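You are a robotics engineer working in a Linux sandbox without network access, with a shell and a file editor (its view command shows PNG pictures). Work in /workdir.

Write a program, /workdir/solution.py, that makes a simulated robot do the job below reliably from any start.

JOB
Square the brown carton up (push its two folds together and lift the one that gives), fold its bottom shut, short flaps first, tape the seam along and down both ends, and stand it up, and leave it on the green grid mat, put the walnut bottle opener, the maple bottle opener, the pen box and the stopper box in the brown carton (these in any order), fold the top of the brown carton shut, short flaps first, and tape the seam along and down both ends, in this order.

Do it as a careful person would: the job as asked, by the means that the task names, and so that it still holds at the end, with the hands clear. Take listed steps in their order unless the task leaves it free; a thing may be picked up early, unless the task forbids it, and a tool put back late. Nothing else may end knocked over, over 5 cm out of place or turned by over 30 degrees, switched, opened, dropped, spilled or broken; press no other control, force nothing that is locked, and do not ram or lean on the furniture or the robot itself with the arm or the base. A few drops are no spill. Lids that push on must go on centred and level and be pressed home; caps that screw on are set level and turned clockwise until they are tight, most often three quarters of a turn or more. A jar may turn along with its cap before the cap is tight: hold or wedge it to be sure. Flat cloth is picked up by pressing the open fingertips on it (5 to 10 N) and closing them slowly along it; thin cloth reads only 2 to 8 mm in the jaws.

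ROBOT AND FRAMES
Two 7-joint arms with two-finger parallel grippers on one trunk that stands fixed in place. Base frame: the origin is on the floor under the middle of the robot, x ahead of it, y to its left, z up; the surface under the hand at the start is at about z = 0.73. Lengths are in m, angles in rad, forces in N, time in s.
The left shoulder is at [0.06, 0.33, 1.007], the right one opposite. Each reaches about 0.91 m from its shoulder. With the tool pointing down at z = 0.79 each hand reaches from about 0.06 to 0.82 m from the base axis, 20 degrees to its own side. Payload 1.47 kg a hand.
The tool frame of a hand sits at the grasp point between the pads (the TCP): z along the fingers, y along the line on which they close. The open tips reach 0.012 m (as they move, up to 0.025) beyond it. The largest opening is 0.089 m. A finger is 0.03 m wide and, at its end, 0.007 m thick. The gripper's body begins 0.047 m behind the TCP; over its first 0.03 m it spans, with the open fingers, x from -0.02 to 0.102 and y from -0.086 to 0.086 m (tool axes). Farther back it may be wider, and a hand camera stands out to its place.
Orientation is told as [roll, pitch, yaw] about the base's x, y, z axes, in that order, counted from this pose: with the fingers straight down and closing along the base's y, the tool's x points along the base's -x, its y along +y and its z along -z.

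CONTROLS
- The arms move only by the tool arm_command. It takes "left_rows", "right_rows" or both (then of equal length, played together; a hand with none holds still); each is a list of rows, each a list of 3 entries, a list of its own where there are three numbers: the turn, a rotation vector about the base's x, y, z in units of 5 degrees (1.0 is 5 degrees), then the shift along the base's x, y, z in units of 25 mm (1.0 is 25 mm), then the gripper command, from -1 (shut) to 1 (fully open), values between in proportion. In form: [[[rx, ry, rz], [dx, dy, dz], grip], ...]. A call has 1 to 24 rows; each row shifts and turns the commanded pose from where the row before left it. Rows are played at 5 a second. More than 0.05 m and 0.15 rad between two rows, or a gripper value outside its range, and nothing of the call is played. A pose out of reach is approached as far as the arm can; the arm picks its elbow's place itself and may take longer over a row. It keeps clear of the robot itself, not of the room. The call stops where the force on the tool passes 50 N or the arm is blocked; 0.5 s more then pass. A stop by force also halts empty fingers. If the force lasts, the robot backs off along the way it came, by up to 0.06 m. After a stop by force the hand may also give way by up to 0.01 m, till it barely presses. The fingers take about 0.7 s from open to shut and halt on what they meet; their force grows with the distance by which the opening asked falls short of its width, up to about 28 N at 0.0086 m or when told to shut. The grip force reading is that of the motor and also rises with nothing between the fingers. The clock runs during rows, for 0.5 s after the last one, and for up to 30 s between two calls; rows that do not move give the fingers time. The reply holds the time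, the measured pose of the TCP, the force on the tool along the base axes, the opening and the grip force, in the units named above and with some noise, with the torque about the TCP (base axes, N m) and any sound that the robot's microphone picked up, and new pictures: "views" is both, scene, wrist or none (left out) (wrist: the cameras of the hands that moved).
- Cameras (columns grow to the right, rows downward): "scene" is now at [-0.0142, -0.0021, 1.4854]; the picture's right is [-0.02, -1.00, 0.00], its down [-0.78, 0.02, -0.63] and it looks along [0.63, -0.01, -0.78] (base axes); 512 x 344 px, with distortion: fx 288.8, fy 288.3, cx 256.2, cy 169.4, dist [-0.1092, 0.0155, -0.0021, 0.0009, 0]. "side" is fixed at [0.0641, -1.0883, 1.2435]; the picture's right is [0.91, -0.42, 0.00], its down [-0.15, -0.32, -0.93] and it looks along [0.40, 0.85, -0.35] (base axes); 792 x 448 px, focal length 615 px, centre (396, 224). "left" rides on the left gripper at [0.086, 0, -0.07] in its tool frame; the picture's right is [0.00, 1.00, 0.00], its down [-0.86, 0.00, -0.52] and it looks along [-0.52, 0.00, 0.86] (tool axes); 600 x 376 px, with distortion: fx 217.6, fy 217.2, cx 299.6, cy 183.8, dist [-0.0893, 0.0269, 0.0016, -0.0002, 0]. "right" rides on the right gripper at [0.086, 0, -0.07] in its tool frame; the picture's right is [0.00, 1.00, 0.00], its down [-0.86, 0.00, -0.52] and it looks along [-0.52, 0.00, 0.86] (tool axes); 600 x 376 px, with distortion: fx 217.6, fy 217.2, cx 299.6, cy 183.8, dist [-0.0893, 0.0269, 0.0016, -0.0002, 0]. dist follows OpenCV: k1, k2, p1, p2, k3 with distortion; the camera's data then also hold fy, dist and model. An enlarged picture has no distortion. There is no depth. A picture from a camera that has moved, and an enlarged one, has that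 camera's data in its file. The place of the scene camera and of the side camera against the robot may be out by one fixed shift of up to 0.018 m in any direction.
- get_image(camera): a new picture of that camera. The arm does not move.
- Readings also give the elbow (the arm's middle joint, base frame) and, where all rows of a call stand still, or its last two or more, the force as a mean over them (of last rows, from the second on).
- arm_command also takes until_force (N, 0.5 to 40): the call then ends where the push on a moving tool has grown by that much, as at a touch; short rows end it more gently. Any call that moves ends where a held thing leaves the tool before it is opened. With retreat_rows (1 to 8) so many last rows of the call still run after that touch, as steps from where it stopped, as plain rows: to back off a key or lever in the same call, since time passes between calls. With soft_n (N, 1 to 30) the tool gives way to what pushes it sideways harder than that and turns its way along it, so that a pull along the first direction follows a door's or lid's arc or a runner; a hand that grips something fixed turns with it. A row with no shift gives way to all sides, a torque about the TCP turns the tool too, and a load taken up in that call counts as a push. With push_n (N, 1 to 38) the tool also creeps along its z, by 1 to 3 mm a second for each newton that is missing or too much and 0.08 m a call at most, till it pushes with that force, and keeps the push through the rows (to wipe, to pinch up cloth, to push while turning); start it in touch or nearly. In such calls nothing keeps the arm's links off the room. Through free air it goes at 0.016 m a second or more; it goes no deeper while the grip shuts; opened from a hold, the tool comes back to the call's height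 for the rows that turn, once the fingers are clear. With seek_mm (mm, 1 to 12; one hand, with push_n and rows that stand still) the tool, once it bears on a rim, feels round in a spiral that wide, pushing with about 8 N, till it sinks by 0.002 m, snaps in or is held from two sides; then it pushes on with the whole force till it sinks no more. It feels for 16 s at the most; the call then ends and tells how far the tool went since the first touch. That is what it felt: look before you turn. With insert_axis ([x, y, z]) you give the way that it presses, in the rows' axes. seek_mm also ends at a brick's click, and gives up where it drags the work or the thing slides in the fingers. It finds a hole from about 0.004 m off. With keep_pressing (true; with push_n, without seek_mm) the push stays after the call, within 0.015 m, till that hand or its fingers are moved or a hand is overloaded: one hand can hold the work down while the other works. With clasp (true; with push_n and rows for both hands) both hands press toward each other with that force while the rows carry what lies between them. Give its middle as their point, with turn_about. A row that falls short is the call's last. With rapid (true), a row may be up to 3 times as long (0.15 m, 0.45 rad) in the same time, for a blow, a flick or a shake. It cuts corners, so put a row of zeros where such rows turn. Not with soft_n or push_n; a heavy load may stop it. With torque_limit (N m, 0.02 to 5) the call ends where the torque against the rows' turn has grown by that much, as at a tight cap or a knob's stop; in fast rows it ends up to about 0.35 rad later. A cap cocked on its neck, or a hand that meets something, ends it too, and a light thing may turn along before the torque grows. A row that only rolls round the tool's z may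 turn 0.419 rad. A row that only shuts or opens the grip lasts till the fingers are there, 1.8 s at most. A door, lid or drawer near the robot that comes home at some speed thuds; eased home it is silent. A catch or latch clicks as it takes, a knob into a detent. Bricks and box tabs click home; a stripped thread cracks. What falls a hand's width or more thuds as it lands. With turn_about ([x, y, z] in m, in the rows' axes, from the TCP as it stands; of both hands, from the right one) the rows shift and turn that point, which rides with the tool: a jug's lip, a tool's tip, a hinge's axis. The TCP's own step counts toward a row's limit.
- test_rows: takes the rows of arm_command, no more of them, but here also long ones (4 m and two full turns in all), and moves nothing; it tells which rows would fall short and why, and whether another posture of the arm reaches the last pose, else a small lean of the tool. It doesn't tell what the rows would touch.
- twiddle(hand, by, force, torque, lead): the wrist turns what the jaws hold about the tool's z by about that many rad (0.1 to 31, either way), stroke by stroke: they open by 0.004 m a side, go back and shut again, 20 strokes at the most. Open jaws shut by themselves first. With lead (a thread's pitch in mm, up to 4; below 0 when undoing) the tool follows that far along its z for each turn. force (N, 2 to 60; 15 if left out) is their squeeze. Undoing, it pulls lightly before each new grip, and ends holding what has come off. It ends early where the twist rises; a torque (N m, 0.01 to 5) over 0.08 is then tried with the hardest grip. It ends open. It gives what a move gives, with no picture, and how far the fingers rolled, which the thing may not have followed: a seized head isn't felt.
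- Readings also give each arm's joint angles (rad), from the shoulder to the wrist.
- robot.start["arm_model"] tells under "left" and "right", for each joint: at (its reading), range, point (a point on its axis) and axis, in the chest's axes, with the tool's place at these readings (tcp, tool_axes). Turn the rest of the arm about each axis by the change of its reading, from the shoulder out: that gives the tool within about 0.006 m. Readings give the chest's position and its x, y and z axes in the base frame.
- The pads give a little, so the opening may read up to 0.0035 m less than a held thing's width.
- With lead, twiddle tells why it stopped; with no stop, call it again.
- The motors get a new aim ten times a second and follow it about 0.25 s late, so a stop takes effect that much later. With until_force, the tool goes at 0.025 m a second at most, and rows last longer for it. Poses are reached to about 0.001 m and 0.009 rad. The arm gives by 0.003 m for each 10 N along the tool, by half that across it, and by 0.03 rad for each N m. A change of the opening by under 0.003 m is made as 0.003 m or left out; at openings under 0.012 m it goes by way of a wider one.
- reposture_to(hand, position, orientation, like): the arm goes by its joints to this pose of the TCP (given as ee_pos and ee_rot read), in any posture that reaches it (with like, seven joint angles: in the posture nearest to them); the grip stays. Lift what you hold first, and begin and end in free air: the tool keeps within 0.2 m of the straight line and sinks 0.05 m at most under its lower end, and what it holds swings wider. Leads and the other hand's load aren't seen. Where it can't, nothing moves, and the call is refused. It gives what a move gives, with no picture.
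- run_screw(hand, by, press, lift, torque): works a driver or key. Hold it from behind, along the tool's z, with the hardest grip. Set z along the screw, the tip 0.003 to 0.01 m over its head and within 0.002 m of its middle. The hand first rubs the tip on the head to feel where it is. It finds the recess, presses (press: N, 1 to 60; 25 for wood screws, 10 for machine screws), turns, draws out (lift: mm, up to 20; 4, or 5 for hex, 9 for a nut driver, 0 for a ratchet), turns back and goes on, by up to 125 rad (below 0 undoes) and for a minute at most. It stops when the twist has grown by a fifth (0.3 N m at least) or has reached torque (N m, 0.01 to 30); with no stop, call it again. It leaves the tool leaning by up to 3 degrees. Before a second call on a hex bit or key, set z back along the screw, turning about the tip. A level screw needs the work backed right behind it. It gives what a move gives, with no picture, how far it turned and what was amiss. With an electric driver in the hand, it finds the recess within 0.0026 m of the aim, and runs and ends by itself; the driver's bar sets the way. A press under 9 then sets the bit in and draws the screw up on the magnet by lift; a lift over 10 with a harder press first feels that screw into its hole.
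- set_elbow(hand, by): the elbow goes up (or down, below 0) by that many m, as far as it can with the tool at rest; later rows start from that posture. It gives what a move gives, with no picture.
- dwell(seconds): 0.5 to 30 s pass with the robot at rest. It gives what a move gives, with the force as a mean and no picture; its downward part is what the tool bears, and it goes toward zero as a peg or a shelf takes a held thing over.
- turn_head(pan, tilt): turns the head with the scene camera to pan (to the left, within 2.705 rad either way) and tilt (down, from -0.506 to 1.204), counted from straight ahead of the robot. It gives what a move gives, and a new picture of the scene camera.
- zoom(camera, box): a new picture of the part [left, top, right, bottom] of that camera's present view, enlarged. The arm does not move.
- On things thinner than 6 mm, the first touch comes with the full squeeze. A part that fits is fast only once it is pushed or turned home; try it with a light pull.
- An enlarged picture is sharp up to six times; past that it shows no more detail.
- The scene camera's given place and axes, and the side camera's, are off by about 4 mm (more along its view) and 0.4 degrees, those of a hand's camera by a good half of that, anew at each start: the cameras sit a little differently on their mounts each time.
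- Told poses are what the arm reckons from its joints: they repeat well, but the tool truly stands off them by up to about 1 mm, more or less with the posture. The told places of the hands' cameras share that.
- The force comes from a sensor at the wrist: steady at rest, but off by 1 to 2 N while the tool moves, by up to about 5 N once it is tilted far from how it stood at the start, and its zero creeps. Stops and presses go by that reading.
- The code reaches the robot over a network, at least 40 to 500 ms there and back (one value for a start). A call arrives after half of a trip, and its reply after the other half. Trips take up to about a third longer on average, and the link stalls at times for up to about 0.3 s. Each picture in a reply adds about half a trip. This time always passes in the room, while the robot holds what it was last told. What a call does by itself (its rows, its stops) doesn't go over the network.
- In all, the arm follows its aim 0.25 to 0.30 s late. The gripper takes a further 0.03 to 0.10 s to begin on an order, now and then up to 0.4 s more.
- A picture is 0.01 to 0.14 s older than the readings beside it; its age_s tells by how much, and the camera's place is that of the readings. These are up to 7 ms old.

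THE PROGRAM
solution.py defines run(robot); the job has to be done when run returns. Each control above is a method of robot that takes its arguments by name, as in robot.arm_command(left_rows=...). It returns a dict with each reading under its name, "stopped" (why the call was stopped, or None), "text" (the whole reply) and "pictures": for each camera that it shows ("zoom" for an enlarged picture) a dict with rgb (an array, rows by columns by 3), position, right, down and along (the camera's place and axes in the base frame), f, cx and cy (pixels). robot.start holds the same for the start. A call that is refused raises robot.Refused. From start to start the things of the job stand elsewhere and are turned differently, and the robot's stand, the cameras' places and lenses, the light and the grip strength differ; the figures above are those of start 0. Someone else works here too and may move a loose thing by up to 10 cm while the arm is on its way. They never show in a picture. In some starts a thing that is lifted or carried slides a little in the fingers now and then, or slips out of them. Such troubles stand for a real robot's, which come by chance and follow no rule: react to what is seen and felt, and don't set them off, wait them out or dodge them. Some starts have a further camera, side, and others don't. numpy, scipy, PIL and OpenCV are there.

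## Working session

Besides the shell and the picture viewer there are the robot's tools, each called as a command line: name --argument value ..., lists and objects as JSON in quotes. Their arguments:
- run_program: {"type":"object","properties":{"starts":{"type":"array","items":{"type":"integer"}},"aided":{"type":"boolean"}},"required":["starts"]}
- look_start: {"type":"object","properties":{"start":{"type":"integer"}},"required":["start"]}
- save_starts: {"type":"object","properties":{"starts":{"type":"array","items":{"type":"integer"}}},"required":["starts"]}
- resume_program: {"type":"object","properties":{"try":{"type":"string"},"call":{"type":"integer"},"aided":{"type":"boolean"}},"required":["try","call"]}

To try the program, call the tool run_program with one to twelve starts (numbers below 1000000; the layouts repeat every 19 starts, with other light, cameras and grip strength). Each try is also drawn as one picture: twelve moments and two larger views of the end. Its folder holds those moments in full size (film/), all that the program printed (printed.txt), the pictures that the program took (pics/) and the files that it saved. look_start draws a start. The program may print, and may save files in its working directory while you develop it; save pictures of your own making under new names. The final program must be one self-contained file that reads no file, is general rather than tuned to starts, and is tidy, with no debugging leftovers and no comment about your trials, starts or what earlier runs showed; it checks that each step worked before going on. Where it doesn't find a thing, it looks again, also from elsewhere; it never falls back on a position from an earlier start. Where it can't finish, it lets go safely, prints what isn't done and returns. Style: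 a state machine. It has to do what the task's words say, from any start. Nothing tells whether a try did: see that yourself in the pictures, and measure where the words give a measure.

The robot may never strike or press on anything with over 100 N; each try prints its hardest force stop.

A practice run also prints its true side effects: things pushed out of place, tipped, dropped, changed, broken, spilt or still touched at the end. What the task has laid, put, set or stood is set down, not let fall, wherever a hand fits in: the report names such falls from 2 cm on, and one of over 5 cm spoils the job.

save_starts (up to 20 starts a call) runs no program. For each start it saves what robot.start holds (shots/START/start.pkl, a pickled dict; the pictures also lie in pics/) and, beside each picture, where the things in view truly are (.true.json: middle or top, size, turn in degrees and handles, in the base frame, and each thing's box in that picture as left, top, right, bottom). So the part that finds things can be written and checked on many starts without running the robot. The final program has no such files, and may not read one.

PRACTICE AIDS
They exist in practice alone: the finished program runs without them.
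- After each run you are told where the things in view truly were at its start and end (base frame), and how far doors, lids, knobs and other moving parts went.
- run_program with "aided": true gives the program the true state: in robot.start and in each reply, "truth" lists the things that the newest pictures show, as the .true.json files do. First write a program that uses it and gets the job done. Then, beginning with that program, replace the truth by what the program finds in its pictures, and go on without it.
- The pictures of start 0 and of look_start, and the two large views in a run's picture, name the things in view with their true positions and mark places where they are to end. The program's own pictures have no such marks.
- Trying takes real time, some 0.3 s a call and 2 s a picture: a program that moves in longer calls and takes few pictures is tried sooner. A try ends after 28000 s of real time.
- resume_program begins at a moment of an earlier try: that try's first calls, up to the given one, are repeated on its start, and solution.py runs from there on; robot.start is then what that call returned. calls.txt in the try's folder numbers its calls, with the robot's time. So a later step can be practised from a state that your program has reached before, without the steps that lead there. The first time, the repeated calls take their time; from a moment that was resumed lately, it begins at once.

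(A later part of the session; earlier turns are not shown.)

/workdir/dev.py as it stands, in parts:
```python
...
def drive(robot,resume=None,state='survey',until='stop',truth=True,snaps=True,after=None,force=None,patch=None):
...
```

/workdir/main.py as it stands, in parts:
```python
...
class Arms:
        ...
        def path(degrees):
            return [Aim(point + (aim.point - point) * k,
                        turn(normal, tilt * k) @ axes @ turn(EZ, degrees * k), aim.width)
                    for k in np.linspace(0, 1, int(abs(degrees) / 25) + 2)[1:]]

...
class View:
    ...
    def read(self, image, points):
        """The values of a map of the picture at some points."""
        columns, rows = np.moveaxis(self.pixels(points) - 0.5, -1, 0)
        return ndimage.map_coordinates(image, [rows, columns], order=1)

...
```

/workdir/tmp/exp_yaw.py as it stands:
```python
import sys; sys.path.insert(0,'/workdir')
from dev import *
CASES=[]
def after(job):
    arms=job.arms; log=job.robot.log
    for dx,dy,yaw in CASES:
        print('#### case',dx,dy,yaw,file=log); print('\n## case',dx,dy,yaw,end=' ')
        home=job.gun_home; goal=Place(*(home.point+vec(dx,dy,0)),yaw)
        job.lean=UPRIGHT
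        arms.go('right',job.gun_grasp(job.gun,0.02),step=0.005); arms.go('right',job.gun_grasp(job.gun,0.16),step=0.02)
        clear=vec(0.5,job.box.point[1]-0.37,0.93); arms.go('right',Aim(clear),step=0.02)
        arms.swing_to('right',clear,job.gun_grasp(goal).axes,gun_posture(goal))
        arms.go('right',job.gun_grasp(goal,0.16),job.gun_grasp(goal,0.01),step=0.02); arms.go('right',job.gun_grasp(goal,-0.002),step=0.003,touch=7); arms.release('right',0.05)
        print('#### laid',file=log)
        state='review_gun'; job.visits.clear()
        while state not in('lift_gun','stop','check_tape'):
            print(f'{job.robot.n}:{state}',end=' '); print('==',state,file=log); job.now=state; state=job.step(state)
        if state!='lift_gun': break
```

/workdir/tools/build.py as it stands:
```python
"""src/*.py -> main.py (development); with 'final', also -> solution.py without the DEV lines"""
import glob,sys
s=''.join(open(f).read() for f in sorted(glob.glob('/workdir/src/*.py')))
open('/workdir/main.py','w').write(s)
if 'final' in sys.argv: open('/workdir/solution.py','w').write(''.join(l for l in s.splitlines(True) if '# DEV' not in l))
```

```bash
cd /workdir && ls runs/099_start247/*lift_gun* runs/099_start251/*lift_gun*; grep -c TROUBLE runs/099_start2*/log.txt; cat > solution.py <<'E'
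import sys; sys.path[:0]=['/workdir','/workdir/tmp']
from dev import *
import exp_yaw
exp_yaw.CASES[:]=[(0.05,-0.03,-90),(-0.03,-0.08,-135),(0.03,-0.1,170),(0.05,-0.15,100),(0.1,0.03,-70)]
def run(robot): drive(robot,resume='/workdir/runs/099_start247/m086_lift_gun.pkl',until='lift_gun',snaps=False,after=exp_yaw.after)
E
python3 tools/build.py; awk 'length>120' src/*.py
```

```text
runs/099_start247/m086_lift_gun.pkl
runs/099_start247/m292_lift_gun.pkl
runs/099_start251/m086_lift_gun.pkl
runs/099_start251/m295_lift_gun.pkl
runs/099_start246/log.txt:0
runs/099_start247/log.txt:0
runs/099_start248/log.txt:0
runs/099_start249/log.txt:0
runs/099_start250/log.txt:0
runs/099_start251/log.txt:0
runs/099_start252/log.txt:0
runs/099_start253/log.txt:0
runs/099_start254/log.txt:0
runs/099_start255/log.txt:0
runs/099_start256/log.txt:0
runs/099_start257/log.txt:0
```

resume_program --try "099_start247" --call 86 --aided true

```text
start 247: the program ran to its end; ended at 750 s after 190 calls; force stops 0; side effects: carton back bottom is still touched; carton front bottom is still touched; tape gun is still touched; picture: runs/101_start247/film.png
truly, at the start (base frame, m): brown carton middle [0.532, -0.108, 0.732], turned -69.0 degrees; green grid mat top [0.588, -0.16, 0.73], turned -90.0 degrees; walnut bottle opener middle [0.511, 0.105, 0.741], turned 102.0 degrees; brown carton inside top [0.493, -0.123, 0.808], turned -69.0 degrees; maple bottle opener middle [0.489, 0.262, 0.741], turned -11.0 degrees; pen box middle [0.639, 0.276, 0.743], turned 44.0 degrees; stopper box middle [0.688, 0.111, 0.749], turned 45.0 degrees; brown carton back wall middle [0.586, -0.247, 0.741], turned to 178.0 degrees (shut 90.0, open 0.0); brown carton back bottom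 flap middle [0.506, -0.279, 0.741], turned to 0.0 degrees (shut 90.0, open 0.0); brown carton right bottom flap middle [0.522, -0.31, 0.734], turned to -0.0 degrees (shut 90.0, open 0.0); brown carton right wall middle [0.599, -0.28, 0.734], turned to 2.0 degrees (shut 90.0, open 0.0); brown carton front bottom flap middle [0.452, -0.139, 0.732], turned to 0.0 degrees (shut 90.0, open 0.0); brown carton back top flap middle [0.667, -0.216, 0.741], turned to 0.0 degrees (shut 90.0, open 0.0); brown carton left bottom flap middle [0.443, -0.105, 0.738], turned to 0.0 degrees (shut 90.0, open 0.0); brown carton left wall middle [0.52, -0.075, 0.738], turned to 2.0 degrees (shut 90.0, open 0.0); brown carton right top flap middle [0.676, -0.25, 0.734], turned to -0.0 degrees (shut 90.0, open 0.0)
truly, at the end (base frame, m): brown carton middle [0.479, -0.167, 0.854], turned -77.0 degrees; green grid mat top [0.588, -0.16, 0.73], turned -90.0 degrees; walnut bottle opener middle [0.511, 0.105, 0.741], turned 102.0 degrees; brown carton inside top [0.553, -0.149, 0.896], turned -77.0 degrees; maple bottle opener middle [0.489, 0.262, 0.741], turned -11.0 degrees; pen box middle [0.639, 0.276, 0.743], turned 44.0 degrees; stopper box middle [0.688, 0.111, 0.749], turned 45.0 degrees; brown carton left bottom flap middle [0.537, -0.078, 0.899], turned to 89.5 degrees (shut 90.0, open 0.0); red tape gun middle [0.722, -0.485, 0.759], turned 3.0 degrees; brown carton left wall middle [0.528, -0.04, 0.854], turned to 89.6 degrees (shut 90.0, open 0.0); brown carton back bottom flap middle [0.591, -0.141, 0.905], turned to 85.7 degrees (shut 90.0, open 0.0); brown carton front bottom flap middle [0.516, -0.158, 0.904], turned to 87.0 degrees (shut 90.0, open 0.0); brown carton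 back wall middle [0.628, -0.132, 0.854], turned to 90.4 degrees (shut 90.0, open 0.0); brown carton right bottom flap middle [0.571, -0.221, 0.899], turned to 89.5 degrees (shut 90.0, open 0.0); brown carton left top flap middle [0.528, -0.04, 0.772], turned to -0.8 degrees (shut 90.0, open 0.0); brown carton back top flap middle [0.628, -0.132, 0.768], turned to 0.8 degrees (shut 90.0, open 0.0)
truly, parts that move: brown carton back wall turns from 90 (shut) to 0 (open) degrees: 178 at the start, 45.8 to 178 on the way, 90.4 at the end; brown carton back bottom flap turns from 90 (shut) to 0 (open) degrees: 0 at the start, -13.7 to 90.3 on the way, 85.7 at the end; brown carton right bottom flap turns from 90 (shut) to 0 (open) degrees: -0 at the start, -0.7 to 90.3 on the way, 89.5 at the end; brown carton right wall turns from 90 (shut) to 0 (open) degrees: 2 at the start, 2 to 134.2 on the way, 89.8 at the end; brown carton front bottom flap turns from 90 (shut) to 0 (open) degrees: 0 at the start, 0 to 90.3 on the way, 87 at the end; brown carton back top flap turns from 90 (shut) to 0 (open) degrees: 0 at the start, 0 to 2.1 on the way, 0.8 at the end; brown carton left bottom flap turns from 90 (shut) to 0 (open) degrees: 0 at the start, -0.3 to 90.2 on the way, 89.5 at the end; brown carton left wall turns from 90 (shut) to 0 (open) degrees: 2 at the start, 2 to 134.2 on the way, 89.6 at the end

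## case 0.05 -0.03 -90 93:review_gun 97:take_gun 104:fetch_gun 108:put_gun 116:take_gun 
## case -0.03 -0.08 -135 131:review_gun 135:take_gun 142:fetch_gun 146:put_gun 154:take_gun 
## case 0.03 -0.1 170 169:review_gun 173:take_gun 180:fetch_gun 184:put_gun 192:take_gun 
## case 0.05 -0.15 100 207:review_gun 211:take_gun 218:fetch_gun 222:put_gun 230:take_gun 
## case 0.1 0.03 -70 245:review_gun 249:take_gun 256:fetch_gun 260:put_gun 268:take_gun real 580
```

```bash
cd /workdir; grep -E "####|tape at|see tape|stopped|TROUBLE|refus" runs/101_start247/log.txt | cut -c1-170 | head -60; python3 tools/dry.py 2>&1 | tail -22
```

```text
#### case 0.05 -0.03 -90
93 after:13 t256 l15N R[0.729 -0.455 0.763] F[0.3 0.0 0.1] w50  [tape at [745, -516, 759] y-90 t0]
#### laid
   see tape gun scene 1 q67/27/26/43/22 n49 [0] err [ 2.4 -1.6] 0.2 sh90
   see tape gun right 1 q84/40/38/31/38 n95 [0] err [ 2.5 -0.1] 0.0 sh90
113 put_gun:1627 t317 l15N R[0.664 -0.506 0.764] F[0.2 0.3 0.1] w50  [tape at [721, -487, 759] y3 t0]
   see tape gun right 1 q82/53/37/34/39 n88 [0] err [1.2 2.1] -0.2 sh90
   see tape gun right 1 q80/52/36/29/50 n83 [0] err [1.4 2.4] -0.2 sh90
#### case -0.03 -0.08 -135
131 after:13 t362 l15N R[0.72 -0.511 0.76] F[0.2 0.1 0.3] w50 bb90 fb90 lb90 lw89 rb90 c[0.48, -0.167, 0.854] y-77.0 t90 [tape at [689, -566, 759] y-135 t0]
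#### laid
   see tape gun scene 1 q77/42/27/48/25 n88 [0] err [ 1.4 -1.2] 0.4 sh90
   see tape gun right 1 q87/52/35/34/44 n108 [0] err [ 1.1 -0.8] 0.7 sh90
151 put_gun:1627 t418 l14N R[0.665 -0.506 0.764] F[0.1 0.3 0.1] w50 !J7=2.84  [tape at [723, -487, 759] y3 t0]
   see tape gun right 1 q81/51/34/34/40 n86 [0] err [2.  2.3] -0.1 sh90
   see tape gun right 1 q80/51/34/35/43 n83 [0] err [1.5 2.6] -0.2 sh90
#### case 0.03 -0.1 170
169 after:13 t462 l15N R[0.683 -0.58 0.763] F[0.0 0.1 0.1] w50  [tape at [621, -587, 759] y170 t0]
#### laid
   see tape gun scene 1 q69/32/17/42/24 n56 [0] err [ 1.2 -1. ] 0.2 sh90
   see tape gun right 1 q82/55/32/34/34 n89 [0] err [-0.9 -1.3] 0.4 sh90
189 put_gun:1627 t517 l15N R[0.663 -0.506 0.763] F[0.2 0.4 0.0] w50  [tape at [722, -487, 759] y3 t0]
   see tape gun right 1 q81/50/38/36/35 n86 [0] err [1.3 2.5] 0.1 sh90
   see tape gun right 1 q80/51/37/38/51 n83 [0] err [1.  2.6] 0.1 sh90
#### case 0.05 -0.15 100
207 after:13 t562 l15N R[0.633 -0.692 0.76] F[-0.2 0.1 0.1] w50  [tape at [606, -637, 759] y100 t0]
#### laid
   see tape gun scene 1 q78/46/44/43/34 n78 [0] err [0.7 0.1] 0.1 sh90
   see tape gun right 1 q67/41/34/35/29 n46 [0] err [-1.2  2.1] -0.1 sh90
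227 put_gun:1627 t619 l15N R[0.664 -0.506 0.763] F[-0.1 0.3 -0.1] w50  [tape at [722, -487, 759] y2 t0]
   see tape gun right 1 q80/49/37/38/44 n84 [0] err [0.8 2.3] 0.5 sh90
   see tape gun right 1 q81/50/38/34/50 n85 [0] err [1.2 2.4] 0.5 sh90
#### case 0.1 0.03 -70
244 after:13 t665 l6N R[0.732 -0.404 0.764] F[-0.2 -0.2 -1.3] w22 bb86 fb87 lb89 lw89 rb89 c[0.479, -0.166, 0.854] y-77.0 t90 stopped in row 5 (right hand): the force on 
245 after:13 t667 l6N R[0.732 -0.405 0.764] F[-0.1 0.3 0.1] w50  [tape at [768, -456, 759] y-70 t0]
#### laid
   see tape gun scene 1 q60/33/15/14/25 n27 [0] err [ 3.1 -1.7] 0.4 sh90
   see tape gun right 1 q81/51/39/30/29 n86 [0] err [3.  0.2] 0.2 sh90
265 put_gun:1627 t727 l6N R[0.665 -0.507 0.762] F[-0.2 0.0 0.1] w50  [tape at [722, -487, 759] y3 t0]
   see tape gun right 1 q83/51/37/32/40 n90 [0] err [0.5 2.2] 0.1 sh90
   see tape gun right 1 q83/50/40/36/52 n91 [0] err [1.4 2.5] 0.1 sh90
0 [ 0.55 -0.15] 48 [] 
1 [ 0.55 -0.15] 48 [] 
2 [ 0.596 -0.192] 51 ['drag', 'fetch sto'] square:1162 lreach -0.003; square:1165 lreach 0.007; square:1201 lreach -0.003; square:1206 lreach 0.003; upend:1238 lreach 0.003; upend:1241 lreach 0.005; last_end:1580 lreach 0.006; leave_seam:1610 lreach 0.007; picksto:1764 lreach 0.005; picksto:1765 lreach 0.005; picksto:1769 lreach 0.005; stowsto:1839 lreach 0.006; stowsto:1790 lreach 0.006; stowsto:1791 lreach 0.006; stowsto:1796 lreach 0.007; stowsto:1844 lreach 0.006
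3 [ 0.55 -0.15] 51 ['drag'] 
4 [ 0.55 -0.1 ] 50 [] 
5 [ 0.55 -0.15] 48 [] 
6 [ 0.55 -0.15] 51 ['fetch sto'] 
7 [ 0.596 -0.15 ] 49 ['drag'] 
8 [ 0.55 -0.15] 49 [] 
9 [ 0.55  -0.179] 49 ['drag'] 
10 [ 0.528 -0.1  ] 52 ['drag'] 
11 [ 0.55 -0.1 ] 51 [] picksto:1755 lreach 0.005
12 [ 0.55 -0.17] 52 ['fetch sto'] 
13 [ 0.55 -0.15] 50 ['fetch sto'] 
14 [ 0.55 -0.15] 49 ['drag'] 
15 [ 0.55 -0.15] 50 ['fetch sto'] 
16 [ 0.55 -0.15] 52 ['drag', 'fetch sto'] pickpen:1755 lreach 0.006
17 [ 0.55  -0.165] 48 [] 
18 [ 0.596 -0.15 ] 50 ['fetch pen'] 
```

```bash
cd /workdir && cp -r src tmp/src_101 && python3 tools/build.py final && wc solution.py && grep -n "DEV\|open(\|import \|truth" solution.py; awk 'length>120' solution.py; python3 -c "import ast;ast.parse(open('solution.py').read())"; python3 -m pyflakes solution.py 2>&1 | head
```

```text
 1912 11750 99043 solution.py
2:import re
3:from collections import Counter, namedtuple
4:from contextlib import contextmanager, suppress
5:from functools import partial
6:from itertools import product
8:import cv2
9:import numpy as np
10:from scipy import ndimage
11:from scipy.optimize import least_squares
12:from scipy.spatial.transform import Rotation
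python3.13: No module named pyflakes
```

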